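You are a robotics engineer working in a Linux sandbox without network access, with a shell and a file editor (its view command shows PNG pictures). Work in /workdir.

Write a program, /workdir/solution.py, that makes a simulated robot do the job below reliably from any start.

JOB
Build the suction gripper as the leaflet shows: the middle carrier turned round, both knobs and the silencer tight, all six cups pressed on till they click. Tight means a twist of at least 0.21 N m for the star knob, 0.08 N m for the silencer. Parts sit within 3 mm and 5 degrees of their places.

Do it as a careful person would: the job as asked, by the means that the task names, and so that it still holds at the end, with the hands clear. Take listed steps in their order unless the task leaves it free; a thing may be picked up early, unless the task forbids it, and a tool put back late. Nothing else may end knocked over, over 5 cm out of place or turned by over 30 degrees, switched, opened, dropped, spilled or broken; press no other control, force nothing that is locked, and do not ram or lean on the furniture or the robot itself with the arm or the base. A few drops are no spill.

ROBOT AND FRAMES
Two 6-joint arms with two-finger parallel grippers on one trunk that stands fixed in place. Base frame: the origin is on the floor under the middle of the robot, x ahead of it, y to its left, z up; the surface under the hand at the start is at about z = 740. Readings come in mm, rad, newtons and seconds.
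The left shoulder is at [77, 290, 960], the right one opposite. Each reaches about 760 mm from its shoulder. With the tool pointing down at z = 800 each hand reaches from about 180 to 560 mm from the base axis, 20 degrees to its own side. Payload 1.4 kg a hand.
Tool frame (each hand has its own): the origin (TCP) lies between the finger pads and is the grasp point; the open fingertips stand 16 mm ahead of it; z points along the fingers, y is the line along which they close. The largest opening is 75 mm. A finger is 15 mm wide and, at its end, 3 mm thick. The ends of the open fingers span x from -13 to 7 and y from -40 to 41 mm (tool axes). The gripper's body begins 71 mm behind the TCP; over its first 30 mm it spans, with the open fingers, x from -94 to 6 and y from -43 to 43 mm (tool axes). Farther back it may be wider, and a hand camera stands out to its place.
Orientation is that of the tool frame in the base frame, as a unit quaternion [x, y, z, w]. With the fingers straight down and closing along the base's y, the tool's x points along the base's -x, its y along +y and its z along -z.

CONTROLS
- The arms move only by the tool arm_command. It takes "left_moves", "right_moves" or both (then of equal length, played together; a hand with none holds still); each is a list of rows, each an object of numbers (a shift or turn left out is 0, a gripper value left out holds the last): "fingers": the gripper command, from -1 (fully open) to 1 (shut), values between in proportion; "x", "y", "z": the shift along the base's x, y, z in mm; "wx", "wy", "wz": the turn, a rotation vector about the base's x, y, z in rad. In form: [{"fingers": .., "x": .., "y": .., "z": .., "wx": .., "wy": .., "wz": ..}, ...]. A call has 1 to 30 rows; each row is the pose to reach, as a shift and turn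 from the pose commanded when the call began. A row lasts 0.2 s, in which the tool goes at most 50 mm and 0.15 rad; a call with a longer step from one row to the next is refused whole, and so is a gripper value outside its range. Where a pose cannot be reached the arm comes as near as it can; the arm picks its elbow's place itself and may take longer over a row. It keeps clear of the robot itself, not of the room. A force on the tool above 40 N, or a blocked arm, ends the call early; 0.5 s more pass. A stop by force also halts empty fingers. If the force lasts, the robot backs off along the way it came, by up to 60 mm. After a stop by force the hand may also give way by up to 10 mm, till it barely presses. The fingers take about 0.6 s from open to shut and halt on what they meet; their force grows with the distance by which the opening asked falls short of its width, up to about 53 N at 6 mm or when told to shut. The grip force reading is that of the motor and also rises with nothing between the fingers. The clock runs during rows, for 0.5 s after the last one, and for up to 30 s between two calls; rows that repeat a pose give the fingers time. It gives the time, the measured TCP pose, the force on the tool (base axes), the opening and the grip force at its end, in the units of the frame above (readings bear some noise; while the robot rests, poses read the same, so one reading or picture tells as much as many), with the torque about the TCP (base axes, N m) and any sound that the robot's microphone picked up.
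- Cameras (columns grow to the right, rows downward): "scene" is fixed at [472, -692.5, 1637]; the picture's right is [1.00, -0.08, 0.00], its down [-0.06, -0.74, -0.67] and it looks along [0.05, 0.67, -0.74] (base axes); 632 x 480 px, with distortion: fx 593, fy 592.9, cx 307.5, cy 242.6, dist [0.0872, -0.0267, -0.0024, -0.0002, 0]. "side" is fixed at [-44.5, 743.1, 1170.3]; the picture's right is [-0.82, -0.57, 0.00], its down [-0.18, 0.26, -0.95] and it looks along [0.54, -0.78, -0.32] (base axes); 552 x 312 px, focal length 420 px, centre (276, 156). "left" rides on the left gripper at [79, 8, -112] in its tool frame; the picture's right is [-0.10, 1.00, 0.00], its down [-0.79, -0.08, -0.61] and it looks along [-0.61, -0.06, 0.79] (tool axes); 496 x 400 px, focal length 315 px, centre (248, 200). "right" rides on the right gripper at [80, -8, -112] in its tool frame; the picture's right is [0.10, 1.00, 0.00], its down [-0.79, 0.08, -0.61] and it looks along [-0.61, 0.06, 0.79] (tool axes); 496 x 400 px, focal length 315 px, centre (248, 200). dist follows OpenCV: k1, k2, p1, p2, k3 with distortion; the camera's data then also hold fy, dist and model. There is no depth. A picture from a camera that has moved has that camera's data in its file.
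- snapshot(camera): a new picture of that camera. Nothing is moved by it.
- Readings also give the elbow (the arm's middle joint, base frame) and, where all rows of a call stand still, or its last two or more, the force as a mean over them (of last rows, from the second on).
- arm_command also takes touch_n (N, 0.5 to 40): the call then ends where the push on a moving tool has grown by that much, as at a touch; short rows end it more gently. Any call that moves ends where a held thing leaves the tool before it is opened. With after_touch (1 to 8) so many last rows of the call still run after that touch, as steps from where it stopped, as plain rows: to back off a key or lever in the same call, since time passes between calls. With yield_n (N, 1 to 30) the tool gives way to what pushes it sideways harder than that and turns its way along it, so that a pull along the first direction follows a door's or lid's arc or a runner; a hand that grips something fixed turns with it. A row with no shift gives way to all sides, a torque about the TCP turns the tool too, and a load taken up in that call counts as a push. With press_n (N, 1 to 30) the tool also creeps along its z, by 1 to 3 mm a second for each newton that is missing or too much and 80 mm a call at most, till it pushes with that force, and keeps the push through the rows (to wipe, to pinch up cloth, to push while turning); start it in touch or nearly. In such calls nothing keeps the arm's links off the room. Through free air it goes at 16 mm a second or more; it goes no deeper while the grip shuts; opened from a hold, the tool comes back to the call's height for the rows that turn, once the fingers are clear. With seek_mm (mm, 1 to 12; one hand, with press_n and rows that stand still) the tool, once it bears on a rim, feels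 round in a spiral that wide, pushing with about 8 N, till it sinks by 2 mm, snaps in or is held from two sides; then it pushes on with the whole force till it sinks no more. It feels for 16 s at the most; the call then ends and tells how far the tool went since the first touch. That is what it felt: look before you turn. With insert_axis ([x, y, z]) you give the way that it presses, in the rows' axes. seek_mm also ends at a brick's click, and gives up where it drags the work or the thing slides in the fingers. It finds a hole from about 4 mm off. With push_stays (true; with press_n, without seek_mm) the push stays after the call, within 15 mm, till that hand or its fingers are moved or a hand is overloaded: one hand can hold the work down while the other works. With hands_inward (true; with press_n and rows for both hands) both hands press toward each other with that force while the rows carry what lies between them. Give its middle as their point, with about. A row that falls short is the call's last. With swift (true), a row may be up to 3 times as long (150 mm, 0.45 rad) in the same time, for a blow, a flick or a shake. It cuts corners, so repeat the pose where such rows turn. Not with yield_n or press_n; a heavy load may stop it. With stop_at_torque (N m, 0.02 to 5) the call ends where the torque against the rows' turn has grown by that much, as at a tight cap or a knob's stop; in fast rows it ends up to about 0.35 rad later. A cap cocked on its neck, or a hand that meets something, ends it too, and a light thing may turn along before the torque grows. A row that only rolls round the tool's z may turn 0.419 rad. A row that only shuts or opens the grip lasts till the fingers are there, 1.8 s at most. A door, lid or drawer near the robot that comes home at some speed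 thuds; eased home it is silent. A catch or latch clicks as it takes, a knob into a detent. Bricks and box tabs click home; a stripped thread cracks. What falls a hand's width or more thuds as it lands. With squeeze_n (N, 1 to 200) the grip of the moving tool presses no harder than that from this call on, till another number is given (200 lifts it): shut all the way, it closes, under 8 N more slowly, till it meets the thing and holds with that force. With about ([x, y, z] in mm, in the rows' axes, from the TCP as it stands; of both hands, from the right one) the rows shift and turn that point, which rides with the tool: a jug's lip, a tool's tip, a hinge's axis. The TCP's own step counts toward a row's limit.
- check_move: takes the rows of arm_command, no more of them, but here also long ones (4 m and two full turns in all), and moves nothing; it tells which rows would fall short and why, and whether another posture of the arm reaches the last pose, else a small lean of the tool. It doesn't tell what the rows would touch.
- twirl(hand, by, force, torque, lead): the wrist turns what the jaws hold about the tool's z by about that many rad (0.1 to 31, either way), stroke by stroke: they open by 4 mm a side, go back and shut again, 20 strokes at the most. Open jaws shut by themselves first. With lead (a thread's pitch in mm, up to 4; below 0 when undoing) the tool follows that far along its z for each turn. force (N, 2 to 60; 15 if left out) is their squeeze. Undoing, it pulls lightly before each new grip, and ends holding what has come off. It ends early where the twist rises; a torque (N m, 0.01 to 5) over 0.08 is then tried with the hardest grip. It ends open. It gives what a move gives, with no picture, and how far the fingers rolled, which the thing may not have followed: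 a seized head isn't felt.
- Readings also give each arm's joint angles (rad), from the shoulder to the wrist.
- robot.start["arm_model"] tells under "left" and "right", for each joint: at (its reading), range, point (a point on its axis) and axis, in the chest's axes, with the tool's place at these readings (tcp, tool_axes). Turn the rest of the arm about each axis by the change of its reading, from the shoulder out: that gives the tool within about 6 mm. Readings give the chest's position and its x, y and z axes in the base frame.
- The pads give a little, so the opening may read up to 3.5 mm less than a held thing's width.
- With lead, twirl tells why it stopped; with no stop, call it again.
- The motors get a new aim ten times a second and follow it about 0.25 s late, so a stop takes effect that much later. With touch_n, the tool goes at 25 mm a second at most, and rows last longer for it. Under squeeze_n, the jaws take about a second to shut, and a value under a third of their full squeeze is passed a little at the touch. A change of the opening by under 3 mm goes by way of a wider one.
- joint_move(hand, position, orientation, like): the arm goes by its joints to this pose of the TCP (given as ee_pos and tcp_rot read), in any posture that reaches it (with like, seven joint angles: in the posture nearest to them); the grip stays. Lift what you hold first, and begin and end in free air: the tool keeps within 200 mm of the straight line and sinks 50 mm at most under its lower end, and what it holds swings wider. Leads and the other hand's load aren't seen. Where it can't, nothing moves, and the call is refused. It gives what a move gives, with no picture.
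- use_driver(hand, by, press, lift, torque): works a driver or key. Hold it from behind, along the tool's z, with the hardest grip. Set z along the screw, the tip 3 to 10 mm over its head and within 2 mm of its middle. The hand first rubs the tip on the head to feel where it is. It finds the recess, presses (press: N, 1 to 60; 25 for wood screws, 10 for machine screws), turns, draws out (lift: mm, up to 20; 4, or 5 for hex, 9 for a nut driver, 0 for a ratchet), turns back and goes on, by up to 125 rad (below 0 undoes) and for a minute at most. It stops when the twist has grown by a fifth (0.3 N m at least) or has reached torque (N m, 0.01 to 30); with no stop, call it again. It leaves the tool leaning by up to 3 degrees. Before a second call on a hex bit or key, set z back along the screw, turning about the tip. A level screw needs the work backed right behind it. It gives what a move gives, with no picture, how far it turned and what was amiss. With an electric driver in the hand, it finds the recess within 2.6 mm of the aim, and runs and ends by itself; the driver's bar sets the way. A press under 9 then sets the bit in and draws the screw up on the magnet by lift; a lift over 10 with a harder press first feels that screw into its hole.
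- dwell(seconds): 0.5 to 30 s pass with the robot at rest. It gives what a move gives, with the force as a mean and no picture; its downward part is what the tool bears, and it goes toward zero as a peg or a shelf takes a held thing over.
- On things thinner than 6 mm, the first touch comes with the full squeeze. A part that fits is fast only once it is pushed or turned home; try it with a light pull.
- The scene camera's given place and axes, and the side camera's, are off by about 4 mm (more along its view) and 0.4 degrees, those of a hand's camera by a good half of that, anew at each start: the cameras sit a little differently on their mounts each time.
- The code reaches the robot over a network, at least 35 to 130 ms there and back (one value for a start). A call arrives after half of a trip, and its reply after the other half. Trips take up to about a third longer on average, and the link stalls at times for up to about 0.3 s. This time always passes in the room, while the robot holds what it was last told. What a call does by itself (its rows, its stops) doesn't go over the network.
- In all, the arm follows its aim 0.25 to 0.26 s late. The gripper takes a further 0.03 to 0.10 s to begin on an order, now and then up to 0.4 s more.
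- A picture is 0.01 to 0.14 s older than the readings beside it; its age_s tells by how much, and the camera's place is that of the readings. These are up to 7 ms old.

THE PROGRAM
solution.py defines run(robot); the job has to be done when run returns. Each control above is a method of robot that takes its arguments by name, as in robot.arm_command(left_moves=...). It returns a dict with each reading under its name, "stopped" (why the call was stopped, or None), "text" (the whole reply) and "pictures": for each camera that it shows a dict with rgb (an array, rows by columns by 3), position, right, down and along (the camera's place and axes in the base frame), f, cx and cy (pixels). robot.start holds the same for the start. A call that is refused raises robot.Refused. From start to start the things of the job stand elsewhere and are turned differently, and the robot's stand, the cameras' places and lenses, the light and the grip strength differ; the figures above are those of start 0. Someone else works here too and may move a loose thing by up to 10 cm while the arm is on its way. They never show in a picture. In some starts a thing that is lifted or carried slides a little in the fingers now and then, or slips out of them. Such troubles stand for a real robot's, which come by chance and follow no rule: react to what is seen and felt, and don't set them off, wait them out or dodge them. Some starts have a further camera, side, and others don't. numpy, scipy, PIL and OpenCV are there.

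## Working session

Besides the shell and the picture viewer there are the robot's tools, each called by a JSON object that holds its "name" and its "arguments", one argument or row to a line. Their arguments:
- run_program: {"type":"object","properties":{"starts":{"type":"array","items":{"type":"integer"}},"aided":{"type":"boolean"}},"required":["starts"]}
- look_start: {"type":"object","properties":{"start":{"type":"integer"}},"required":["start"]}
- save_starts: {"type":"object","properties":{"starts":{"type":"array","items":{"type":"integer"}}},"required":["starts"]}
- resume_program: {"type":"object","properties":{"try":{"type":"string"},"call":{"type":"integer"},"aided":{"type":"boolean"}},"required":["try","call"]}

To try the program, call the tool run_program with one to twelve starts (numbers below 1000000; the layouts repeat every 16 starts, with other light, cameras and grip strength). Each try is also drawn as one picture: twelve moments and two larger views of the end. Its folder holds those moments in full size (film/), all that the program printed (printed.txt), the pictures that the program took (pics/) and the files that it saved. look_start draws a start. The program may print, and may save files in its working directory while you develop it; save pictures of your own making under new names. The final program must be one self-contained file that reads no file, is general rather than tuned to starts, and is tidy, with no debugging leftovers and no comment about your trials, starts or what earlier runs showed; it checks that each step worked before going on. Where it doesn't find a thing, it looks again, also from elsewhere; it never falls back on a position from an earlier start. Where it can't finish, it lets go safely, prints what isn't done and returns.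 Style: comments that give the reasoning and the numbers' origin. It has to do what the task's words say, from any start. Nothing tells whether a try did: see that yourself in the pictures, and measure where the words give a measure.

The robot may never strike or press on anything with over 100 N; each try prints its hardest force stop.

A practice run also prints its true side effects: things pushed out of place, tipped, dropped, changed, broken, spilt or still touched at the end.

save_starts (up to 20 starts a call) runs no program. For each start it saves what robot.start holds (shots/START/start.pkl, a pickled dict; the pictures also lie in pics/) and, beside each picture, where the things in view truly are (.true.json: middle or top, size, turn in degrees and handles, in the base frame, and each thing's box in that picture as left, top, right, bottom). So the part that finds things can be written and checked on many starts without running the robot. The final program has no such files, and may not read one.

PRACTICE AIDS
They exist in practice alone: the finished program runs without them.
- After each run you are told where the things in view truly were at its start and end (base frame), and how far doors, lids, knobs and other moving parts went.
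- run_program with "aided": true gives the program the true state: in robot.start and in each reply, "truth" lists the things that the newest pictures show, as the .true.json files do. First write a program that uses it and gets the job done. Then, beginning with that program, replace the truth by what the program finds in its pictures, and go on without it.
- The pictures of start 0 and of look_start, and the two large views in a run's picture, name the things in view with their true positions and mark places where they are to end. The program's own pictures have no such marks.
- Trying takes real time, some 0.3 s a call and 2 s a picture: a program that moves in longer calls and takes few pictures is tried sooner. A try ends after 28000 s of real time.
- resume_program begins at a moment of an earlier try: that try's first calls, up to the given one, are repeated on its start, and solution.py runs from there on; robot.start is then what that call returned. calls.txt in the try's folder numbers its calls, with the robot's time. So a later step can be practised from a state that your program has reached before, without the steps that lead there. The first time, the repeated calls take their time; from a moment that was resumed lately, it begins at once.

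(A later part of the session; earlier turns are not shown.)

```bash
cd /workdir; cat src/m6_plan.py
```

```text
# ---------------------------------------------------------------- places in the assembly, and plans to fill them

class Slot:
    """A part's place in the base's frame.

    rise:   how far above it the part first meets its pin, stud or stem
    thread: how far above it the part comes to rest before it is turned
    twist:  what counts as tight, in N m
    """

    def __init__(self, name, kind, pose, rise, thread=0., twist=0.):
        self.name, self.kind, self.pose, self.rise, self.thread, self.twist = name, kind, pose, rise, thread, twist
        self.thing = None


def leaflet_slots():
    """The leaflet's steps in their order. The tall stems point to the ejector, but for the middle carrier's."""
    rows = [('right', -SLOT, 1), ('middle', 0, -1), ('left', SLOT, 1)]
    on_bar = CARRIER_TOP + BAR_TOP
    return (
        [Slot(name + ' carrier', CARRIERS, flat(0, y, 0, 0 if way > 0 else np.pi), PIN_TOP) for name, y, way in rows]
        + [Slot('clamp bar', BARS, flat(0, 0, CARRIER_TOP, np.pi / 2), STUD_TOP - CARRIER_TOP)]
        + [Slot(name + ' knob', KNOBS, flat(0, y, on_bar), STUD_TOP - on_bar, 7.2, .21)
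           for name, y in (('right', -STUD), ('left', STUD))]
        + [Slot('silencer', SILENCERS, flat(NIPPLE, 0, 0), NIPPLE_TOP, 3.8, .08)]
        + [Slot(name + ' large cup', LARGE_CUPS, flat(-way * STEM, y, 26), 7.) for name, y, way in rows[::-1]]
        + [Slot(name + ' small cup', SMALL_CUPS, flat(way * STEM, y, 44), 7.) for name, y, way in rows[::-1]])


def cheapest(offers, surcharge):
    """The best (cost, choice) of the offers. The surcharge is slow to work out, so it is asked only while it can matter."""
    best = np.inf, None
    for cost, choice in sorted(offers, key=lambda offer: offer[0]):
        if cost >= best[0]:
            break
        cost += surcharge(*choice)
        if cost < best[0]:
            best = cost, choice
    return best


class Planner:
    """Chooses arm, grasp and, where no one grasp serves both ends, a free spot on the mat to change the grip."""
    DETOUR = 4.5    # what putting a thing down and taking it again counts, in the units of the grasps' costs
    SPOTS = list(itertools.product(range(330, 500, 40), range(-360, 401, 40)))

    def __init__(self, bench, arms):
        self.bench, self.arms = bench, arms
        self.tried = []     # arm and tool pose of each grasp that has come to nothing for the slot at hand

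    @staticmethod
    def reaching(arm, T):
        """The cost of taking or leaving a part with the tool at T, as far as the arm's reach goes."""
        cost = arm.strain(T)
        return cost if cost == np.inf else cost + (arm.strain(backed(T, HOVER)) + arm.strain(moved(T, UP * 25))) / 2

    def peering(self, arm, thing, pose, T):
        """The cost of how much of a thing is hidden at the two looks on the way in to T."""
        return sum(weight * self.bench.hidden(thing, pose, backed(T, distance) @ arm.mount)
                   for distance, weight in ((HOVER, 6), (CLOSE, 20)))

    def sweep(self, arm, T, axis, kind, points):
        """How far the hand can turn about a screw's axis from T, clockwise (below 0) and back."""
        ends = []
        for step in (-5 * DEG, 5 * DEG):
            angle = 0.
            while abs(angle) < 89 * DEG:
                U = turned(T, axis, angle + step)
                if arm.strain(U) > 2 or self.bench.room(U, kind.opening, points, 6) < 6:
                    break
                angle += step
            ends.append(angle)
        return ends

    def ending(self, slot, arm, hold, points):
        """The cost of fitting a part that is held so, and the part's best pose in the base's frame."""
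        base, kind = self.bench.base, slot.kind
        axis = apply(base, slot.pose[:3, 3])
        if kind is BARS and (inv(hold) @ np.r_[PADS, 1])[0] * np.cos(heading_of(inv(hold))) > -12:
            return np.inf, None     # neither hole would show
        points = points[points[:, 2] > axis[2] + 1.5]       # the fingers stay above what the part sits on
        if kind.round:
            straight = arm.outward(axis) - heading_of(base @ slot.pose @ inv(hold))
            # Seen from the side, with a lean beyond 25 degrees, a knob's distance is misjudged by up to 2 mm.
            flat_view = (kind is KNOBS) * (max(0, np.arccos(-hold[2, 2]) / DEG - 25) / 7) ** 2
            turns = [(straight + a * DEG, abs(a) / 20 + flat_view) for a in (0, -20, 20, -40, 40)]
        else:
            turns = [(a, 0) for a in np.arange(0, 6, kind.period)]
        offers = []
        for turn, cost in turns:
            goal = slot.pose @ flat(0, 0, 0, turn)
            T = base @ goal @ inv(hold)
            offers.append((cost + arm.strain(T) + arm.strain(moved(T, UP * (slot.rise + 12))), (goal, T)))
        cost, choice = cheapest(offers, lambda goal, T: self.bench.crowding(T, kind, points, upright=True))
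        if choice and slot.twist:
            first_turn = -self.sweep(arm, choice[1], axis, kind, points)[0]
            cost += max(0, 30 - first_turn / DEG) / 8
        return cost, choice and choice[0]

    def around(self, slot):
        """The points that can be in the way of fingers at a mounted part."""
        points = self.bench.points(slot.thing)
        return points[points[:, 2] > PLATE + slot.pose[2, 3] + 1.5]

    def screwing(self, slot):
        """(arm, grasp, least heading, greatest heading) for the longest strokes on a part that is on its thread."""
        kind, axis = slot.kind, slot.thing.pose[:3, 3]
        points, offers = self.around(slot), []
        for arm, lean in itertools.product(self.arms, range(10, 50, 5)):
            grasp, outward = Grasp(kind, 0, lean * DEG), arm.outward(axis)
            T = flat(*apply(self.bench.base, slot.pose[:3, 3]), outward) @ grasp.holding
            if self.reaching(arm, T) + self.bench.crowding(T, kind, points) < np.inf:
                lo, hi = self.sweep(arm, T, axis, kind, points)
                stroke = (hi - lo + .01) // kind.period * kind.period if kind.period else hi - lo
                if stroke > 15 * DEG:
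                    offers.append((20 / stroke + grasp.cost, (arm, grasp, outward + lo, outward + hi)))
        if not offers:
            raise Setback('neither hand can turn the %s' % slot.name)
        return min(offers, key=lambda offer: offer[0])[1]

    def righting(self, kind, arm, hold, points):
        """The cost of setting a fallen part, held so, on its feet; and the pose in which to let it go."""
        lowest = np.vstack([kind.shape.corners, apply(inv(hold), gripper(round(kind.opening))[1].corners)])
        for short, sense in itertools.product(range(0, kind.leeway + 1, 5), (1, -1) if kind.period < 6 else (1,)):
            U = grounded(frame(rot(kind.axis, sense * (kind.turn + short) * DEG)), lowest)
            held = U @ inv(hold)
            if (apply(U, kind.shape.corners)[:, 2].min() < 3
                    and self.bench.room(moved(held, UP * TABLE), kind.opening, points[:0], 6) >= 6):
                cost, spot = self.refuge(arm, kind, held, points)
                return cost + short / 5, None if spot is None else spot @ U
        return np.inf, None

    def plan(self, things, purpose):
        """(arm, thing, grasp, spot) or None. A spot is where the thing has to be put down first.

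        purpose(arm, hold, points) gives the cost of what is to be done with the thing, and its pose then.
        """
        kind, endings = things[0].kind, {}
        points = {thing: self.bench.points(thing) for thing in things + [None]}

        def ending(arm, grasp):
            if (grasp.side or grasp.along) and kind not in (CARRIERS, BARS):    # it may hang askew on its round sides
                return np.inf
            key = (arm, grasp.lean) if kind.round else (arm, grasp.lean, grasp.heading, grasp.along)
            if key not in endings:
                endings[key] = purpose(arm, inv(grasp.holding), points[None])[0]
            return endings[key]

        def crowding(arm, thing, grasp):
            T = thing.pose @ grasp.closing
            cost = self.bench.crowding(T, kind, points[thing])
            cost += sum(2 * np.exp(-(norm(gap(T, U)[3:]) / .4) ** 2) for other, U in self.tried if other is arm)
            return cost if cost == np.inf else cost + self.peering(arm, thing, thing.pose, T)

        offers = [(grasp.cost + self.reaching(arm, thing.pose @ grasp.closing), (arm, thing, grasp))
                  for arm, thing, grasp in itertools.product(self.arms, things, grasps(kind))]
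        offers = [offer for offer in offers if offer[0] < np.inf]
        direct = cheapest([(cost + ending(way[0], way[2]), way) for cost, way in offers], crowding)
        takings = [cheapest([offer for offer in offers if offer[1][0] is arm], crowding) for arm in self.arms]
        finals = sorted(((g.cost + ending(arm, g), (arm, g)) for g in grasps(kind) for arm in self.arms
                         if not (g.side or g.along or kind.round and g.heading)), key=lambda offer: offer[0])[:6]
        note('plan', direct=direct[0], take=[t[0] for t in takings], final=finals[0][0])  #dev
        relay = None
        if direct[0] > min(cost for cost, _ in takings) + finals[0][0] + self.DETOUR:
            relay = self.relay(kind, [taking for taking in takings if taking[1]], finals, points)
        return relay or (direct[1] and direct[1] + (None,))

    def clearing(self, things):
        """A plan that takes the nearest neighbour of things that no hand gets at to a free spot; or None."""
        def distance(other):
            return min(other.shape.distance(apply(inv(other.pose) @ t.pose, t.shape.skin()[0]), 50) for t in things)

        for other in sorted(self.bench.loose(), key=distance):
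            plan = other not in things and distance(other) < 50 and self.plan([other], lambda *_: (0, None))
            spot = plan and self.refuge(plan[0], other.kind, plan[2].holding, self.bench.points())[1]
            if plan and spot is not None:
                return plan[:3] + (spot,)

    def spots(self, arm, kind, held, near):
        """(cost, spot) for all ways to leave a part with the tool at `held` in its frame, best close to a point."""
        for x, y in self.SPOTS:
            outward = arm.outward(np.array([x, y, 0])) - heading_of(held)
            for turn in np.arange(-180, 180, 45 if kind.round else 15) * DEG:
                spot = flat(x, y, TABLE, outward + turn)
                cost = self.reaching(arm, spot @ held) + abs(turn) * kind.round + norm(near[:2] - (x, y)) / 200
                if cost < np.inf:
                    yield cost, spot

    def relay(self, kind, takings, finals, points):
        """The first leg of the cheapest way over a free spot, from which a final grasp can take the thing."""
        def crowding(arm, thing, grasp, spot, other, retake):
            cost = self.squeezing_in(kind, spot, [spot @ grasp.holding, retake], points[thing])
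            return cost if cost == np.inf else cost + self.peering(other, thing, spot, retake)

        offers = []
        for first, (arm, thing, grasp) in takings:
            for (cost, spot), (more, (other, final)) in itertools.product(
                    self.spots(arm, kind, grasp.holding, thing.pose[:3, 3]), finals):
                retake = (flat(*spot[:3, 3], other.outward(spot[:3, 3])) if kind.round else spot) @ final.holding
                offers.append((first + cost + more + self.reaching(other, retake), (arm, thing, grasp, spot, other, retake)))
        choice = cheapest(offers, crowding)[1]
        return choice and choice[:4]

    def squeezing_in(self, kind, spot, tools, points):
        """The cost of a spot's nearness to other things, and of that of the tool poses that go with it."""
        return (20 * (30 - kind.shape.distance(apply(inv(spot), points), 30))
                + sum(self.bench.crowding(T, kind, points) for T in tools))

    def refuge(self, arm, kind, held, points):
        """The cost of leaving a part nearby with the tool at `held` in the spot's frame, and the best spot."""
        offers = [(cost, (spot,)) for cost, spot in self.spots(arm, kind, held, arm.pose()[:3, 3])]
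        cost, choice = cheapest(offers, lambda spot: self.squeezing_in(kind, spot, [spot @ held], points))
        return cost, choice and choice[0]
```

```bash
cd /workdir; cat src/m7_work.py
```

```text
# ---------------------------------------------------------------- looking round, taking and leaving

class Workplace:
    """The two arms at the bench. Only one of them works at a time."""

    def __init__(self, robot):
        self.robot, self.bench = robot, Bench()
        self.arms = [Arm(robot, side) for side in ('left', 'right')]
        self.planner, self.visits = Planner(self.bench, self.arms), []

    # -------- getting about

    def park(self, arm):
        """Takes the arm to its own side, clear of the other arm's work and of the scene camera's view."""
        if not arm.parked:
            T = flat(250, 450 if arm.side == 'left' else -450, 980) @ frame(DOWN)
            if self.bench.base is not None:
                arm.follow(self.bench.way(arm, T))
            else:
                self.swing(arm, T)
            arm.parked = True

    def swing(self, arm, T):
        """A move high above the bench, before anything is known of it."""
        turn = Rotation.from_matrix(T[:3, :3]).as_quat()
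        arm.read(self.robot.joint_move(hand=arm.side, position=T[:3, 3].tolist(), orientation=turn.tolist()))
        arm.aim, arm.parked = arm.links.ik(T), False

    def travel(self, arm, T, opening=None):
        for other in self.arms:
            if other is not arm:
                self.park(other)
        arm.follow(self.bench.way(arm, T), rest=2, opening=opening)

    # -------- seeing

    def scene(self):
        for arm in self.arms:
            self.park(arm)
        return View(self.robot.snapshot(camera='scene')['pictures']['scene'])

    def overviews(self):
        """(picture of the bench, how far its heights may be off): the scene camera's, then the hand cameras'."""
        yield self.scene(), .01
        for arm in self.arms:
            self.swing(arm, frame(hand(0, 25 * DEG), (380, 60 if arm.side == 'left' else -60, 980)))
            yield arm.look(), 15.
            self.park(arm)

    def find_base(self):
        """The base is bolted on within both arms' reach, about square to the robot; all else is measured from it."""
        for view, z_error in self.overviews():
            information = trust((80, 80, z_error), (z_error / 4, z_error / 4, 10))
            fit = view.search(BASE, [flat(500, 0, PLATE, yaw * DEG) for yaw in range(-12, 13, 4)], 130., information)
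            judged(view, BASE, fit, ())
            note('base', view, [(BASE, fit)], at=fit.pose[:3, 3])  #dev
            if fit.score > .2:      # a right fit has 0.3 or more, a wrong one under 0.1
                self.bench.base = flat(*fit.pose[:2, 3], PLATE, yaw_of(fit.pose))
                break
        else:
            raise Setback('the base was not found')
        view = view if z_error < 1 else self.scene()
        guesses = [flat(730, y, TABLE, yaw * DEG) for y in (-20, 140) for yaw in range(-24, 25, 3)]
        fit = view.search(LEAFLET, guesses, 130., trust((80, 80, .01), (.01, 2, 10)))
        note('leaflet', view, [(LEAFLET, fit)], at=fit.pose[:3, 3], yaw=yaw_of(fit.pose) / DEG)  #dev
        self.bench.leaflet = fit.pose if fit.share > .5 else None
        self.survey(view, .01)

    def calibrate(self, arm):
        """Looks at the base from several postures, the first from high up, as the readings may be 30 mm off."""
        arm.find_mount()
        middle = self.bench.base[:3, 3]
        for k, (back, lean, roll, distance) in enumerate([(30, 25, 0, 140), (0, 30, 70, 110), (0, 30, -70, 110),
                                                          (0, 45, 0, 110), (70, 12, 0, 110)]):
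            heading = arm.outward(middle)
            T = backed(frame(hand(heading, lean * DEG) @ rot(2, roll * DEG), middle - back * rot(2, heading)[:, 0]), distance)
            if arm.strain(T) == np.inf:
                note('calibrate skipped', k=k)  #dev
                continue
            self.travel(arm, T)
            view, first = arm.look(), not arm.sightings
            guesses = [nudge(self.bench.base, np.r_[0, 0, dz, 0, 0, a * DEG])
                       for dz in ((-20, 0, 20) if first else (0,)) for a in ((-4, 0, 4) if k < 3 else (0,))]
            fit = view.search(BASE, guesses, 70. if first else 25., trust(20, 4), slack=5 if first else 3, prior=self.bench.base)
            note('calibrate', view, [(BASE, fit)], gap=gap(fit.pose, self.bench.base))  #dev
            if fit.share > .5:
                arm.learn(fit, self.bench.base)
        if len(arm.sightings) < 3:
            raise Setback('the %s camera does not make out the base' % arm.side)

    def survey(self, view, z_error):
        """Notes where the picture shows loose parts. A part in a new place stands in for one that it does not show."""
        bench = self.bench
        for kind in KINDS:
            unseen, strangers = bench.loose(kind), []
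            if not unseen and not bench.lacks(kind):
                continue
            found = detect(view, [kind], bench.solids(states=('mounted',)), z_error)
            note('survey ' + kind.name, view, [(t.shape, as_fit(t)) for t in found])  #dev
            for seen in found:
                same = next((t for t in unseen if not t.apart(seen)), None)
                if not same:
                    strangers.append(seen)
                    continue
                unseen.remove(same)
                if same.kind is kind and abs(same.pose[2, 3] - kind.level) < 6:     # not so for a cup that is left on the mat
                    same.pose = seen.pose
            for seen in strangers:
                if unseen and not bench.lacks(kind):
                    stale = min(unseen, key=lambda t: norm(t.middle() - seen.middle()))
                    unseen.remove(stale)
                    bench.things.remove(stale)
                if bench.lacks(kind):
                    seen.doubtful = kind in bench.upset
                    bench.things.append(seen)
                    if kind in CUPS and not seen.doubtful:
                        bench.pegs.append(seen.pose[:2, 3])

    def patrol(self, kind):
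        """Hand camera pictures of the mat on both sides of the base, first on the side where such parts are laid out."""
        arms = self.arms if kind in (BARS, CARRIERS) else self.arms[::-1]
        for arm, (x, y) in itertools.product(arms, [(440, 190), (540, 190), (440, 330), (330, 170), (370, 20)]):
            at = np.array([x, y if arm.side == 'left' else -y, TABLE])
            T = backed(frame(hand(arm.outward(at), 15 * DEG), at), 190)
            if self.bench.lacks(kind) and arm.strain(T) < np.inf:
                self.travel(arm, T, 75)
                yield arm.look(), 1.5

    def hunt(self, kind):
        """Looks with the hand cameras for the parts of a kind that the scene camera has not shown."""
        for view, z_error in self.patrol(kind):
            self.survey(view, z_error)

    def recover(self, kind):
        """Looks for the lost parts of a kind, however they lie. What only faintly looks like one gets a close look too."""
        bench, phantoms = self.bench, []
        for view, z_error in itertools.chain([(self.scene(), .01)], self.patrol(kind)):
            found = detect(view, kind.ways, bench.solids(), z_error, least=.27)
            note('search ' + kind.name, view, [(t.shape, as_fit(t)) for t in found], ways=' '.join(way_name(t.kind) for t in found))  #dev
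            for thing in [t for t in found if all(t.apart(other) for other in bench.loose() + phantoms)][:2]:
                if bench.lacks(kind):
                    (bench.things if self.inspect(thing) else phantoms).append(thing)

    def visit(self, thing):
        """Takes a hand to where its camera has a good view of a thing: from another side than before."""
        at, points, offers = thing.middle(), self.bench.points(), []
        for arm, turn, lean, distance in itertools.product(self.arms, (0, -35, 35, -70, 70), (30, 10, 45), (80, 130, 180)):
            T = backed(frame(hand(arm.outward(at) + turn * DEG, lean * DEG), at), distance)
            camera = T @ arm.mount
            cost = arm.strain(T) + abs(turn) / 70 + abs(lean - 30) / 20 + distance / 30 + norm(at - arm.links.foot) / 200
            cost += arm.parked + sum(4 * np.exp(-(norm(camera[:3, 3] - eye) / 120) ** 2) for eye in self.visits)
            offers.append((cost + 20 * self.bench.hidden(thing, thing.pose, camera), (arm, T)))
        choice = cheapest(offers, lambda _, T: 0 if self.bench.room(T, 75, points, 12) >= 12 else np.inf)[1]
        if not choice:
            raise Setback('neither hand gets a view of the %s' % thing.kind.name)
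        arm, T = choice
        self.visits = self.visits[-5:] + [(T @ arm.mount)[:3, 3]]
        self.travel(arm, T, 75)
        return arm

    def lose(self, thing):
        self.bench.forget(thing)
        raise Setback('the %s is not where it was' % thing.kind.name)

    def inspect(self, thing):
        """Tells whether a thing is there, and notes how it lies. From one side a lying cup can look like a standing one."""
        views, others = [self.visit(thing).look() for _ in range(3)], self.bench.solids(thing)

        def fitted(view, way, at, yaws, reach, turn):
            guesses = [flat(*(at - rot(2, yaw) @ way.shape.middle)[:2], self.bench.level(at), yaw) for yaw in yaws]
            fit = view.search(way.shape, guesses, reach, trust((15, 15, 3), (.5, .5, turn)), others, slack=2, keep=6)
            return judged(view, way.shape, fit, others)

        offers = []
        for way, view in itertools.product(thing.kind.upright.ways, views):
            guess = Thing(way, fitted(view, way, thing.middle(), way.yaws(), 25., 15).pose)
            fits = [fitted(other, way, guess.middle(), [yaw_of(guess.pose)], 15., 3) for other in views]
            offers.append((np.mean([fit.score for fit in fits]), way, fits))
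        score, way, fits = max(offers, key=lambda offer: offer[0])
        for view, fit in zip(views, fits):  #dev
            note('inspect', view, [(way.shape, fit)], at=apply(fit.pose, way.shape.middle), all=' '.join('%s:%.2f' % (way_name(w), max(o[0] for o in offers if o[1] is w)) for w in way.upright.ways))  #dev
        if score > .3:
            thing.kind, thing.pose, thing.doubtful = way, max(fits, key=lambda fit: fit.score).pose, False
        return score > .3

    def sight(self, arm, thing, either_way):
        """Looks at a loose thing from close by and mends its pose. From afar a carrier's two ends look much alike."""
        view, kind, others = arm.look(), thing.kind, self.bench.solids(thing)
        turns = [0] if not kind.period else [-20, 0, 20] if kind.round else [-8, -4, 0, 4, 8]

        def search(flip, depths, reach, information):
            guesses = [flat(*thing.pose[:3, 3] + d * view.pose[:3, 2], yaw_of(thing.pose) + (a + flip) * DEG)
                       for a in turns for d in depths]
            return judged(view, kind.shape, view.search(kind.shape, guesses, reach, information, others, slack=2), others)

        flips = (0, 180) if either_way else (0,)
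        fits = [search(flip, [0], 12., trust((8, 8, 2), (.4, .4, 15))) for flip in flips]
        if max(f.score for f in fits) < .5:     # far from the base, the arm's calibration may be off by 15 mm
            fits += [search(flip, [-12, 0, 12], 22., trust((15, 15, 6), (1, 1, 15))) for flip in flips]
        fit = max(fits, key=lambda f: f.score)
        note('sight', view, [(kind.shape, f) for f in sorted(fits, key=lambda f: -f.score)], gap=gap(fit.pose, thing.pose))  #dev
        if fit.score < .3:
            self.lose(thing)
        thing.pose = fit.pose

    def in_hand(self, arm, view, slant=0.):
        """Mends the pose of the load in the fingers. It can only have slid along the pads and turned between them,
        or, if they came at a slant, have stayed as it stood.

        One picture tells a small part's tilt badly, so the tilt at the grip stands unless another fits clearly better.
        """
        kind, tool = arm.load.kind, arm.pose()
        if not arm.holds(kind):
            raise Setback('the %s has slipped out of the fingers' % kind.name)
        T, across = tool @ arm.hold, tool[:3, 1]
        ahead = np.cross(across, T[:3, 2]) / norm(np.cross(across, T[:3, 2]))
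        axes = np.c_[ahead, across, np.cross(ahead, across)]
        pads = frame(axes, apply(tool, PADS))
        spins, spin = ([-20, 0, 20], 20) if kind is KNOBS else ([0], 1)

        def search(turns, reach, information, prior):
            guesses = [pads @ frame(R) @ inv(pads) @ T @ flat(0, 0, 0, a * DEG) for R in turns for a in spins]
            return judged(view, kind.shape, view.search(kind.shape, guesses, reach, information, slack=1, prior=prior), ())

        firm = search([np.eye(3)], 4., trust((2, .4, 2), (.7, .7, spin), axes), tool @ arm.gripped)
        turns = [rot(1, a * DEG) for a in (0, -6, 6, -14, 14)] + [rot(0, -a) for a in (slant / 2, slant) if a]
        slid = search(turns, 10., trust((5, .4, 5), (1 + abs(slant) / DEG, 8, spin), axes), T)
        fit = slid if slid.merit > 1.1 * firm.merit else firm
        note('in hand', view, [(kind.shape, fit), (kind.shape, firm if fit is slid else slid)], slid=fit is slid, gap=gap(fit.pose, T))  #dev
        if fit.score < .2:
            raise Setback('the %s is not made out in the fingers' % kind.name)
        arm.hold = inv(tool) @ fit.pose
        if fit is slid:
            arm.gripped = arm.hold

    def sight_base(self, arm, view):
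        """The base's pose as this arm sees it now: what the calibration leaves over is in it."""
        shape, base, others = self.bench.assembly, self.bench.base, self.bench.solids(states=('mounted',))[1:]
        if arm.load:
            others.append((arm.load.shape, arm.pose() @ arm.hold))
        # The plate's rim has several edges side by side, so a fine search and a wide one may end on different ones.
        guesses = [moved(base, d * view.pose[:3, 2]) for d in (-5, 0, 5)]
        fit = max(view.search(shape, [base], 6., trust(3, .5), others, slack=1),
                  view.search(shape, guesses, 15., trust(5, .7), others, prior=base), key=lambda f: f.merit)
        note('base', view, [(shape, fit)], gap=gap(fit.pose, base))  #dev
        if fit.share < .35:
            raise Setback('the base is not seen well')
        return fit.pose

    # -------- taking and leaving

    def pick(self, arm, thing, grasp):
        """Takes the thing, unless a closer look shows that this grasp will not do."""
        kind, T = thing.kind, thing.pose @ grasp.closing
        self.travel(arm, backed(T, HOVER), kind.opening)
        either_way = kind is CARRIERS
        for distance in (CLOSE, 0):
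            before, planned = thing.pose, T
            if either_way and not distance or self.bench.hidden(thing, before, arm.pose() @ arm.mount) < .4:
                self.sight(arm, thing, either_way)
                either_way = False
            T = moved(T, thing.pose[:3, 3] - before[:3, 3]) if kind.round else thing.pose @ grasp.closing
            if (norm(gap(T, planned)[3:]) > 20 * DEG
                    or arm.strain(T) + self.bench.crowding(T, kind, self.bench.points(thing)) == np.inf):
                return False
            arm.go(backed(T, distance))
        arm.settle(T, 2.5)
        if norm(gap(arm.pose(), T)[:3]) > 8:
            arm.go(backed(T, HOVER), free=False)
            return False
        # The pads centre and square the part; only the hand's miss in their own plane stays in the hold.
        miss = inv(T) @ arm.pose()
        note('taking', miss=gap(arm.pose(), T))  #dev
        arm.grip(kind)
        arm.load, thing.state = thing, 'held'
        arm.hold = arm.gripped = inv(grasp.holding @ frame(rot(1, np.arcsin(miss[0, 2])), miss[:3, 3] * [1, 0, 1]))
        arm.go(moved(arm.pose(), UP * 25), step=6.)
        self.in_hand(arm, arm.look(), grasp.side)
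        return True

    def let_go(self, arm, kind):
        """Opens the fingers and draws them back. With any pressure left, the hand would dip as it opens."""
        arm.relax()
        arm.open(kind.opening)
        arm.load = None
        arm.go(backed(arm.pose(), 45), step=8.)

    def put_down(self, arm, spot, righted=False):
        """Brings the load to a pose on the mat and lets it go."""
        thing, kind = arm.load, arm.load.kind
        if kind.round and not righted:
            spot = spot @ flat(0, 0, 0, -heading_of(inv(arm.hold)))
        self.travel(arm, moved(spot @ inv(arm.hold), UP * 25))
        self.in_hand(arm, arm.look())
        arm.go(moved(spot @ inv(arm.hold), -UP * 4), step=5., free=False)
        note('down', miss=gap(arm.pose() @ arm.hold, spot))  #dev
        left = arm.pose() @ arm.hold
        if righted:
            thing.kind, left = kind.upright, left @ kind.inner
        thing.pose, thing.state = flat(*left[:2, 3], TABLE, yaw_of(left)), 'loose'
        thing.doubtful = kind is not kind.upright
        self.let_go(arm, kind)

    def take(self, things, purpose):
        """Gets one of the things into a hand, in a grip that serves the purpose."""
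        name = things[0].kind.name
        for _ in range(6):
            plan = self.planner.plan(things, purpose) or self.planner.clearing(things)
            if not plan:
                raise Setback('no %s is within reach' % name)
            arm, thing, grasp, spot = plan
            note('plan', side=arm.side, at=thing.pose[:2, 3], lean=grasp.lean / DEG, tilt=np.arcsin(grasp.closing[2, 1]) / DEG, along=grasp.along, spot=spot is not None and spot[:2, 3])  #dev
            self.planner.tried.append((arm, thing.pose @ grasp.closing))
            if self.pick(arm, thing, grasp):
                if spot is None:
                    return arm
                self.put_down(arm, spot)
                self.planner.tried.pop()
        raise Setback('the %s cannot be brought into a good grip' % name)

    def set_up(self, thing):
        """Looks at how a thing lies, and turns it till it stands on its feet."""
        for _ in range(6):
            if thing.doubtful and not self.inspect(thing):
                self.lose(thing)
            kind = thing.kind
            if kind is kind.upright:
                return
            righting = functools.partial(self.planner.righting, kind)
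            arm = self.take([thing], righting)
            spot = righting(arm, arm.hold, self.bench.points())[1]
            if spot is None:
                raise Setback('the fallen %s is held badly' % kind.name)
            self.put_down(arm, spot, righted=True)
        raise Setback('the %s does not get back on its feet' % thing.kind.name)

    def round_up(self, kind):
        """The loose parts of a kind, after any that has been lost is found again and stands."""
        bench = self.bench
        if bench.lacks(kind):
            self.recover(kind)
        if not bench.loose(kind):
            raise Setback('no %s is to be seen' % kind.name)
        for thing in bench.loose(kind):
            self.set_up(thing)
        return bench.loose(kind)
```

```bash
cd /workdir; cat src/m8_job.py src/z_dev.py
```

```text
# ---------------------------------------------------------------- the job

PITCH = 1.25        # of the studs' threads, and about that of the silencer's
SQUEEZE = 35.       # with this grip the fingers slip before a thread can suffer: at 1 N m on a knob, 0.4 on the silencer
DRAG = .23          # the joints' friction adds up to 0.16 N m to the twist that is read; the rest is margin


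def height_over(view, shape, T, seat):
    """How high a round part stands over its seat, if it is on the seat's axis.

    A picture tells direction far better than distance, so the part is slid along the line of sight onto that axis.
    """
    eye, middle = apply(inv(seat), [view.pose[:3, 3], apply(T, shape.middle)])
    ray = middle - eye
    return eye[2] - ray[2] * (eye[:2] @ ray[:2]) / (ray[:2] @ ray[:2]) - shape.middle[2]


class Job(Workplace):
    def __init__(self, robot):
        super().__init__(robot)
        self.slots = leaflet_slots()

    # -------- setting parts on

    def line_up(self, arm, goal):
        """Looks at load and base together: the tool pose at which the load would sit at the goal, and its height now."""
        view, kind = arm.look(), arm.load.kind
        self.in_hand(arm, view)
        seat, load = self.sight_base(arm, view) @ goal, arm.pose() @ arm.hold
        height = gap(load, seat)[2]
        if kind.round:
            seat = seat @ flat(0, 0, 0, yaw_of(inv(seat) @ load))
            height = (height + height_over(view, kind.shape, load, seat)) / 2
        note('off', off=gap(load, seat), height=height)  #dev
        return seat @ inv(arm.hold), height

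    def lower(self, arm, slot, T):
        """From just above its pins, stud or stem, lowers the load toward its seat, where the tool would be at T."""
        touching, foot = moved(T, UP * slot.rise), arm.hold[:3, 3]
        arm.trim(touching, foot, not slot.kind.round)
        arm.dip(touching, foot, 6. if slot.kind.round else 8.)
        note('dipped', miss=gap(arm.pose() @ arm.hold, touching @ arm.hold))  #dev
        if slot.kind.round:
            arm.bear(moved(T, UP * min(slot.thread, slot.rise - 6)), foot, 4.)
        elif gap(touching, arm.pose())[2] > 3:      # a long part that stands on a pin would be prised round in the fingers
            arm.go(moved(T, -UP * 7), step=3., free=False, rest=2)
        note('lowered', miss=gap(arm.pose() @ arm.hold, T @ arm.hold))  #dev

    def press_home(self, arm, slot, goal, T, height):
        """Presses a cup that has found its stem till it clicks. From 20 N on, the fingers would slide down the cup."""
        for force in (8., 12., 16.):
            if not arm.clicked and height < slot.rise - 1.5:
                arm.bear(T, arm.hold[:3, 3], force)
                arm.relax()
                T, height = self.line_up(arm, goal)
        return arm.clicked or height < 1

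    def set_on(self, arm, slot):
        """Brings the load onto its pins, stud or stem. How far ahead a small part is, is least sure, so tries vary that."""
        kind = slot.kind
        cost, goal = self.planner.ending(slot, arm, arm.hold, self.bench.points())
        if cost == np.inf:
            raise Setback('the %s is held badly' % kind.name)
        self.travel(arm, moved(self.bench.base @ goal @ inv(arm.hold), UP * (slot.rise + 22)))
        checkpoint(self, 'above ' + slot.name)  #dev
        T, _ = self.line_up(arm, goal)
        arm.clicked = False
        for ahead in (0, 0, -1.5, 1.5, -3, 3, 0, 0):
            arm.go(arm.pose(arm.joints(moved(T, UP * slot.rise)) - [0, .012, 0, 0, 0, 0]), step=4.)     # some 5 mm above
            T, _ = self.line_up(arm, goal)
            self.lower(arm, slot, moved(T, ahead * kind.round * rot(2, heading_of(T))[:, 0]))
            arm.relax()
            T, height = self.line_up(arm, goal)
            if self.press_home(arm, slot, goal, T, height) if kind in CUPS else height < slot.thread + 1.8:
                return goal
            arm.go(moved(T, UP * (slot.rise + 12)), step=5.)
        raise Setback('the %s does not go on' % slot.name)

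    def gauge(self, arm, slot):
        """Looks at a mounted part: its pose as this arm sees it, and how high it stands over its seat."""
        view, thing, shape = arm.look(), slot.thing, slot.kind.shape
        shift = self.sight_base(arm, view) @ inv(self.bench.base)
        seat = shift @ self.bench.base @ slot.pose
        others = [(other, shift @ T) for other, T in self.bench.solids(thing, ('mounted',))]
        spins, spin = ([-20, 0, 20], 20) if slot.kind is KNOBS else ([0], 1)
        guesses = [shift @ thing.pose @ flat(0, 0, 0, a * DEG) for a in spins]
        fit = judged(view, shape, view.search(shape, guesses, 5., trust((1, 1, 3), (.5, .5, spin)), others, slack=1), others)
        height = height_over(view, shape, fit.pose, seat) if slot.kind.round else gap(fit.pose, seat)[2]
        note('gauge', view, [(shape, fit)], gap=gap(fit.pose, shift @ thing.pose), height=height)  #dev
        if fit.score < .2 or norm(gap(fit.pose, seat)[:2]) > (5 if slot.kind.round else 3):
            raise Setback('the %s is not seen in its place' % slot.name)
        seen = seat @ flat(0, 0, height, yaw_of(inv(seat) @ fit.pose))
        thing.pose = inv(shift) @ seen
        return seen, height

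    def mount(self, slot):
        """Fetches a part, sets it on, lets go and checks that it has stayed."""
        if not slot.thing:
            arm = self.take(self.round_up(slot.kind), functools.partial(self.planner.ending, slot))
            goal = self.set_on(arm, slot)
            self.planner.tried.clear()
            slot.thing = thing = arm.load
            thing.pose, thing.state = moved(self.bench.base @ goal, UP * slot.thread), 'mounted'
            if slot.twist:      # a first turn under a light push, so that the thread holds it
                T, axis = arm.pose(), apply(arm.pose(), arm.hold[:3, 3])
                angle = self.planner.sweep(arm, T, axis, slot.kind, self.planner.around(slot))[0]
                arm.twist(T, axis, 0., max(angle, -60 * DEG), push=3.)
            self.let_go(arm, slot.kind)
        else:
            arm = self.visit(slot.thing)
        if self.gauge(arm, slot)[1] > slot.thread + 2.5:
            raise Setback('the %s stands too high' % slot.name)
        if not slot.kind.round:
            self.bench.join(slot)

    # -------- screwing

    def screw(self, slot, leave=0.):
        """Turns a part down its thread stroke by stroke, till it is tight or only so many mm are left."""
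        kind = slot.kind
        arm, grasp, lo, hi = self.planner.screwing(slot)
        heading, seen = np.clip(arm.outward(slot.thing.pose[:3, 3]), lo, hi), slot.thing.pose
        note('screw', side=arm.side, lean=grasp.lean / DEG, lo=lo / DEG, hi=hi / DEG)  #dev
        self.travel(arm, backed(flat(*seen[:3, 3], heading) @ grasp.holding, HOVER), kind.opening)
        for distance in (CLOSE, 0):
            seen, _ = self.gauge(arm, slot)
            arm.go(backed(flat(*seen[:3, 3], heading) @ grasp.holding, distance))
        lowest = np.inf     # the least that can be left, by all looks so far and the turns since
        for _ in range(int(3 * slot.thread / PITCH * 2 * np.pi / (hi - lo))):
            seen, height = self.gauge(arm, slot)
            if leave and height < leave + .1:
                return self.let_go(arm, kind)
            T, axis = flat(*seen[:3, 3]) @ grasp.holding, seen[:3, 3]
            # The pads have to meet two lobes of a star each, or their squeeze would turn it.
            start = hi + .1 - (hi + .1 - yaw_of(seen)) % kind.period if kind.period else hi
            end = max(lo, start - (height - leave) / PITCH * 2 * np.pi) if leave else lo
            arm.follow([arm.joints(turned(T, axis, a)) for a in heading + (start - heading) * eased(abs(start - heading) / .17)])
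            arm.grip(kind, SQUEEZE)
            lowest = min(lowest, height)
            heading, tight = self.stroke(arm, slot, T, axis, start, end, lowest < .8, 3. * (height > slot.thread - .6))
            lowest -= (start - heading) / (2 * np.pi) * PITCH
            slot.thing.pose = slot.thing.pose @ flat(0, 0, 0, heading - start)
            if tight and height < 1.5:
                return self.let_go(arm, kind)
            arm.relax()
            arm.open(kind.opening)
        raise Setback('the %s does not get tight' % slot.name)

    @staticmethod
    def stroke(arm, slot, T, axis, start, end, near_seat, push):
        """One clockwise stroke: the heading that it ends at, and whether the part has come tight.

        The soft wrist winds up by 0.1 rad for 1 N m, so near the seat the twist is read after each such step.
        """
        steps = int((start - end) / .1) + 1 if near_seat else 1
        for a, b in itertools.pairwise(np.linspace(start, end, steps + 1)):
            twist = arm.twist(T, axis, a, b, push)
            feel(arm, 'twist', slot.kind.name)  #dev
            if twist > slot.twist + DRAG:
                twist = arm.twist(T, axis, b, b - .03)      # a mere catch would give way now
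                feel(arm, 'twist more', slot.kind.name)  #dev
                if twist > slot.twist + DRAG:
                    return heading_of(arm.pose()), True
        return end, False

    # -------- the whole

    def clear_hands(self):
        """After a setback: draws both hands clear, and puts down what they still hold."""
        for arm in self.arms:
            thing = arm.load if arm.load and arm.load.state == 'held' else None
            if thing and arm.holds(thing.kind):
                arm.go(moved(arm.pose(), UP * 30), step=6.)
                held = flat(0, 0, 0, -heading_of(inv(arm.hold)) * thing.kind.round) @ inv(arm.hold)
                spot = self.planner.refuge(arm, thing.kind, held, self.bench.points())[1]
                if spot is None:
                    raise Setback('there is no room to put the %s down' % thing.kind.name)
                self.put_down(arm, spot)
            elif not arm.parked:
                if thing:
                    self.bench.forget(thing)
                arm.load = None
                arm.relax()
                arm.open(min(75, arm.opening + 14))
                arm.go(backed(arm.pose(), 45), step=8.)

    def finish(self):
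        self.clear_hands()
        for arm in self.arms:
            self.park(arm)

    def attempt(self, step, *arguments):
        """Does a step and tells whether it has worked. After a setback it looks the bench over and tries again."""
        for tries in range(6):
            try:
                if tries and self.bench.base is not None:
                    self.clear_hands()
                    self.survey(self.scene(), .01)
                step(*arguments)
                return True
            except (Setback, self.robot.Refused) as trouble:
                print('Setback: %s.' % trouble)
                note('SETBACK', why=str(trouble))  #dev
        return False

    def steps(self):
        """The leaflet's order. One knob alone would lever the bar up, so the first waits just short of its seat."""
        right, left, silencer = (slot for slot in self.slots if slot.twist)
        yield 'find the base', self.find_base
        for arm in self.arms[::-1]:
            yield 'calibrate the %s arm' % arm.side, self.calibrate, arm
        for kind in KINDS:
            yield 'look for each %s' % kind.name, self.hunt, kind
        for slot in self.slots:
            yield 'fit the ' + slot.name, self.mount, slot
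            if slot is right:
                yield 'run the right knob down', self.screw, right, .6
            for screwed in [left, right, left] if slot is left else [silencer] * (slot is silencer):
                yield 'tighten the ' + screwed.name, self.screw, screwed

    def work(self):
        steps = list(self.steps())
        while steps:
            checkpoint(self, steps[0][0], len(steps))  #dev
            if not self.attempt(*steps[0][1:]):
                break
            del steps[0]
        self.attempt(self.finish)
        print('Not done: %s.' % ', '.join(step[0] for step in steps) if steps else 'The suction gripper is built.')


def run(robot):
    Job(robot).work()


# ---------------------------------------------------------------- dev harness
import pickle, base64, time, traceback
np.set_printoptions(precision=1, suppress=True, linewidth=200)
LOG, CALLS, T0 = [], [0], time.time()
RESUME, LEFT = None, [0]
def way_name(k): return 'up' if k is k.upright else 'F%d' % FALLEN.index(k)
def as_fit(t):
    f = Fit(t.pose); f.score = t.score; return f
def shape_name(s):
    for i, k in enumerate(FALLEN):
        if k.shape is s: return 'F%d' % i
    return next((k for k, v in globals().items() if v is s), 'ASSEMBLY%d' % len(s.solids) if len(s.solids) > 20 else None)
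def note(tag, view=None, items=(), quiet=False, **data):
    e = dict(tag=tag, call=CALLS[0], **data)
    if view is not None:
        e.update(pic=view.call, pose=view.pose, cover=[(shape_name(s) or LAST_OPENING[0], T) for s, T in view.cover],
                 items=[(shape_name(s), f.pose, f.share, f.hits, f.score) for s, f in items])
    LOG.append(e)
    if not quiet:
        def show(k, v):
            if isinstance(v, np.ndarray) and v.shape == (6,) and k in ('gap', 'miss', 'off'): return str(v * [1, 1, 1, 57.3, 57.3, 57.3])
            return '%.2f' % v if isinstance(v, float) else str(np.array(v) if isinstance(v, list) else v)
        LINES.append('%d %s %s %s' % (CALLS[0], tag, ' '.join('(%.2f %d %.2f)' % (f.share, f.hits, f.score) for _, f in items), ' '.join(k + '=' + show(k, v) for k, v in data.items())))
LINES, LAST_OPENING = [], [75]
_init = View.__init__
def _view_init(self, picture, *a, **k):
    _init(self, picture, *a, **k); self.call = picture.get('call')
View.__init__ = _view_init
class Spy:
    def __init__(self, robot):
        self.robot, self.Refused, self.start = robot, robot.Refused, dict(robot.start)
        if RESUME: self.start.update(RESUME['start'])
        LOG.append(dict(tag='start', call=0, reply={k: v for k, v in self.start.items() if k != 'pictures'}))
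    def __getattr__(self, name):
        def call(**kw):
            CALLS[0] += 1
            o = getattr(self.robot, name)(**kw)
            for c, p in o.get('pictures', {}).items():
                p['call'] = (CALLS[0], c)
            for s in ('left', 'right'):
                if s + '_moves' in kw: LAST_OPENING[0] = o[s + '_gripper_width']
            r = dict(o); r['pictures'] = {c: {k: (cv2.imencode('.png', v)[1] if k == 'rgb' else v) for k, v in p.items()} for c, p in o.get('pictures', {}).items()}
            LOG.append(dict(tag='call', call=CALLS[0], name=name, kw=kw, reply=r))
            extra = [l for l in o.get('text', '').split('\n') if l and not l.startswith(('left_', 'right_', 'chest', 'clock')) and 'allow a turn' not in l]
            if name != 'snapshot' and name != 'check_move' and (extra or o.get('stopped')): LINES.append('%d   >> %s | %s' % (CALLS[0], o.get('stopped'), ' | '.join(extra)))
            return o
        return call
def checkpoint(job, tag, left=None):
    if left is not None: LEFT[0] = left
    th = job.bench.things
    def plain(o, skip): return {k: v for k, v in vars(o).items() if k not in skip}
    state = dict(start={k: job.robot.start[k] for k in ('arm_model', 'chest position')}, base=job.bench.base, leaflet=job.bench.leaflet, call=CALLS[0], left=LEFT[0],
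                 pegs=job.bench.pegs, upset=[KINDS.index(k) for k in job.bench.upset], things=[((KINDS + FALLEN).index(t.kind), plain(t, ('kind', 'shape'))) for t in th],
                 slots=[th.index(s.thing) if s.thing else None for s in job.slots],
                 arms=[(plain(a, ('robot', 'links', 'load', 'reply')), th.index(a.load) if a.load else None) for a in job.arms])
    LOG.append(dict(tag='checkpoint', name=tag, call=CALLS[0], state=pickle.dumps(state)))
    LINES.append('%d == %s  (%.0f s, clock %.0f)' % (CALLS[0], tag, time.time() - T0, max(a.reply['clock'] for a in job.arms)))
def restored(robot):
    job = Job(robot)
    job.bench.base = RESUME['base']; job.bench.leaflet = RESUME.get('leaflet'); th = job.bench.things; CALLS[0] = RESUME['call']
    for k, d in RESUME['things']:
        th.append(Thing((KINDS + FALLEN)[k], None)); vars(th[-1]).update(d)
    job.bench.pegs = RESUME.get('pegs', [t.pose[:2, 3] for t in th if t.kind in CUPS and t.state == 'loose' and t.pose[2, 3] > 746])
    job.bench.upset = {KINDS[k] for k in RESUME.get('upset', [])}
    for s, i in zip(job.slots, RESUME['slots']): s.thing = None if i is None else th[i]
    for s in job.slots:
        if s.thing and s.thing.state == 'joined': job.bench.join(s)
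    for a, (d, i) in zip(job.arms, RESUME['arms']):
        vars(a).update(d); a.load = None if i is None else th[i]
    return job
_run = globals().get('run')
def run(robot):
    if RESUME and 'left_ee_pos' not in robot.start: robot.start.update(RESUME['reply'])
    try: body(Spy(robot))
    except Exception: LINES.append(traceback.format_exc()); print(LINES[-1][-900:])
    finally:
        pickle.dump(LOG, open('log.pkl', 'wb')); open('lines.txt', 'w').write('\n'.join(LINES) + '\n')
        print('calls', CALLS[0], 'real %.0f s' % (time.time() - T0))
def body(robot):
    if not RESUME: return _run(robot)
    job = restored(robot); steps = list(job.steps())[-RESUME['left']:]
    job.steps = lambda: steps
    job.work()
def tru(arm, name, near=None):
    ts = [t for t in arm.reply.get('truth', []) if t['name'] == name]
    near = arm.pose()[:3, 3] if near is None else near
    t = min(ts, key=lambda t: norm(near - t['centre']), default=None)
    return t and '%s yaw %d tilt %d' % (t['centre'], t['yaw'], t['tilt'])
def feel(arm, tag, name):
    r, s = arm.reply, arm.side
    note(tag, t=r['clock'], p=arm.pose()[:3, 3], head=heading_of(arm.pose()) / DEG, lag=(arm.aim - arm.q) * 1e3, F=r[s + '_ft_force'], M=str(r[s + '_ft_torque']), w=arm.opening, true=tru(arm, name))
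TRUE_BASE = flat(500, 30, 800)
```

```bash
cd /workdir; grep -n "SETBACK\|==\|>>" runs/020_start208/lines.txt | cut -c1-200 | tail -45; cat sh.py
```

```text
639:807   >> None | stops so far: 1, the hardest at 40 N
641:808   >> None | stops so far: 1, the hardest at 40 N
643:809   >> None | stops so far: 1, the hardest at 40 N
645:810   >> None | stops so far: 1, the hardest at 40 N
647:811   >> None | stops so far: 1, the hardest at 40 N
649:812   >> None | stops so far: 1, the hardest at 40 N
651:813   >> None | stops so far: 1, the hardest at 40 N
653:814   >> None | stops so far: 1, the hardest at 40 N
655:815   >> None | stops so far: 1, the hardest at 40 N
657:816   >> None | stops so far: 1, the hardest at 40 N
659:817   >> None | stops so far: 1, the hardest at 40 N
661:818   >> None | stops so far: 1, the hardest at 40 N
663:819   >> None | stops so far: 1, the hardest at 40 N
664:820   >> None | stops so far: 1, the hardest at 40 N
667:822   >> None | stops so far: 1, the hardest at 40 N
668:823   >> None | stops so far: 1, the hardest at 40 N
669:824   >> None | stops so far: 1, the hardest at 40 N
671:825   >> None | stops so far: 1, the hardest at 40 N
673:826   >> None | stops so far: 1, the hardest at 40 N
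675:827   >> None | stops so far: 1, the hardest at 40 N
677:828   >> None | stops so far: 1, the hardest at 40 N
679:829   >> None | stops so far: 1, the hardest at 40 N
681:830   >> None | stops so far: 1, the hardest at 40 N
683:831   >> None | stops so far: 1, the hardest at 40 N
685:832   >> None | stops so far: 1, the hardest at 40 N
687:833   >> None | stops so far: 1, the hardest at 40 N
689:834   >> None | stops so far: 1, the hardest at 40 N
691:835   >> None | stops so far: 1, the hardest at 40 N
693:836   >> None | stops so far: 1, the hardest at 40 N
695:837   >> None | stops so far: 1, the hardest at 40 N
697:838   >> None | stops so far: 1, the hardest at 40 N
699:839   >> None | stops so far: 1, the hardest at 40 N
701:840   >> None | stops so far: 1, the hardest at 40 N
703:841   >> None | stops so far: 1, the hardest at 40 N
705:842   >> None | stops so far: 1, the hardest at 40 N
707:843   >> None | stops so far: 1, the hardest at 40 N
709:844   >> None | stops so far: 1, the hardest at 40 N
710:845   >> None | stops so far: 1, the hardest at 40 N
713:847   >> None | stops so far: 1, the hardest at 40 N
714:848   >> None | stops so far: 1, the hardest at 40 N
715:848 SETBACK  why=the fingers have missed the silencer
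716:849   >> None | stops so far: 1, the hardest at 40 N
717:850   >> None | stops so far: 1, the hardest at 40 N
718:851   >> None | stops so far: 1, the hardest at 40 N
719:852   >> None | stops so far: 1, the hardest at 40 N
"""sh.py [-r] [-a] run:call ... : overlays of the (first, or -a all) fits noted for those picture calls"""
from show import *
a=[x for x in sys.argv[1:] if x[0]!='-'];Ls={};ims=[];s=1.6 if len(a)<3 else 1.25 if len(a)<7 else .95
for x in a:
    run,c=x.split(':');run=run if '_' in run else run[:3]+'_start'+run[4:];c=int(c)
    if run not in Ls: Ls[run]=load(run)
    L=Ls[run];v,items=view_of(L,c)
    if '-a' not in sys.argv: items=[(globals()[n['items'][0][0]],n['items'][0][1]) for n in L if n.get('pic') and n['pic'][0]==c and n['items'] and n['items'][0][0] in globals()]
    im=draw(v,[] if '-r' in sys.argv else [(sh,T,[]) for sh,T in items],s)
    if v.size[0]!=496: im=cv2.resize(im,(round(496*s),round(400*s)))
    cv2.putText(im,x,(3,16),0,.6,(0,255,255),2);ims.append(im)
mont(ims,'v/a.png',2 if len(ims) in(2,4) else min(4 if len(ims)>6 else 3,len(ims)))
```

```bash
cd /workdir; grep -n "SETBACK\|==\|>>" runs/020_start201/lines.txt | cut -c1-200 | tail -40;  grep -n "SETBACK\|==\|>>" runs/020_start209/lines.txt | cut -c1-200 | tail -20
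```

```text
858:917   >> None | stops so far: 1, the hardest at 40 N
859:918   >> None | stops so far: 1, the hardest at 40 N
861:920   >> None | stops so far: 1, the hardest at 40 N
863:922   >> None | stops so far: 1, the hardest at 40 N
865:923   >> None | stops so far: 1, the hardest at 40 N
867:924   >> None | stops so far: 1, the hardest at 40 N
869:926   >> None | stops so far: 1, the hardest at 40 N
870:926 == above middle small cup  (2331 s, clock 1898)
874:928   >> None | stops so far: 1, the hardest at 40 N
878:930   >> None | stops so far: 1, the hardest at 40 N
880:931   >> None | heard: snap | stops so far: 1, the hardest at 40 N
882:932   >> None | stops so far: 1, the hardest at 40 N
886:934   >> None | stops so far: 1, the hardest at 40 N
887:935   >> None | stops so far: 1, the hardest at 40 N
888:936   >> None | stops so far: 1, the hardest at 40 N
891:937 == fit the right small cup  (2361 s, clock 1917)
894:938   >> None | stops so far: 1, the hardest at 40 N
896:940   >> None | stops so far: 1, the hardest at 40 N
898:942   >> None | stops so far: 1, the hardest at 40 N
900:943   >> None | stops so far: 1, the hardest at 40 N
902:944   >> None | stops so far: 1, the hardest at 40 N
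904:946   >> None | stops so far: 1, the hardest at 40 N
905:946 == above right small cup  (2382 s, clock 1940)
909:948   >> None | stops so far: 1, the hardest at 40 N
913:950   >> None | stops so far: 1, the hardest at 40 N
914:951   >> None | stops so far: 1, the hardest at 40 N
915:952   >> None | stops so far: 1, the hardest at 40 N
916:953   >> None | stops so far: 1, the hardest at 40 N
917:954   >> None | stops so far: 1, the hardest at 40 N
918:955   >> None | stops so far: 1, the hardest at 40 N
919:956   >> None | stops so far: 1, the hardest at 40 N
921:957   >> None | heard: snap | stops so far: 1, the hardest at 40 N
923:958   >> None | stops so far: 1, the hardest at 40 N
927:960   >> None | stops so far: 1, the hardest at 40 N
928:961   >> None | stops so far: 1, the hardest at 40 N
929:962   >> None | stops so far: 1, the hardest at 40 N
932:964   >> None | stops so far: 1, the hardest at 40 N
933:965   >> None | stops so far: 1, the hardest at 40 N
934:966   >> None | stops so far: 1, the hardest at 40 N
935:967   >> None | stops so far: 1, the hardest at 40 N
551:715 == tighten the silencer  (1994 s, clock 1606)
643:856 == fit the left large cup  (2237 s, clock 1864)
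654:868 == above left large cup  (2314 s, clock 1906)
662:875   >> None | heard: snap
669:881 == fit the middle large cup  (2347 s, clock 1928)
680:892 == above middle large cup  (2386 s, clock 1966)
688:905   >> None | heard: snap
695:911 == fit the right large cup  (2418 s, clock 1992)
703:920 == above right large cup  (2437 s, clock 2014)
711:928   >> None | heard: snap
718:934 == fit the left small cup  (2463 s, clock 2034)
732:949 == above left small cup  (2516 s, clock 2101)
756:988   >> None | heard: snap
763:994 == fit the middle small cup  (2574 s, clock 2164)
771:998 SETBACK  why=no small suction cup is within reach
774:1003 SETBACK  why=no small suction cup is within reach
777:1004 SETBACK  why=no small suction cup is within reach
780:1005 SETBACK  why=no small suction cup is within reach
783:1006 SETBACK  why=no small suction cup is within reach
786:1007 SETBACK  why=no small suction cup is within reach
```

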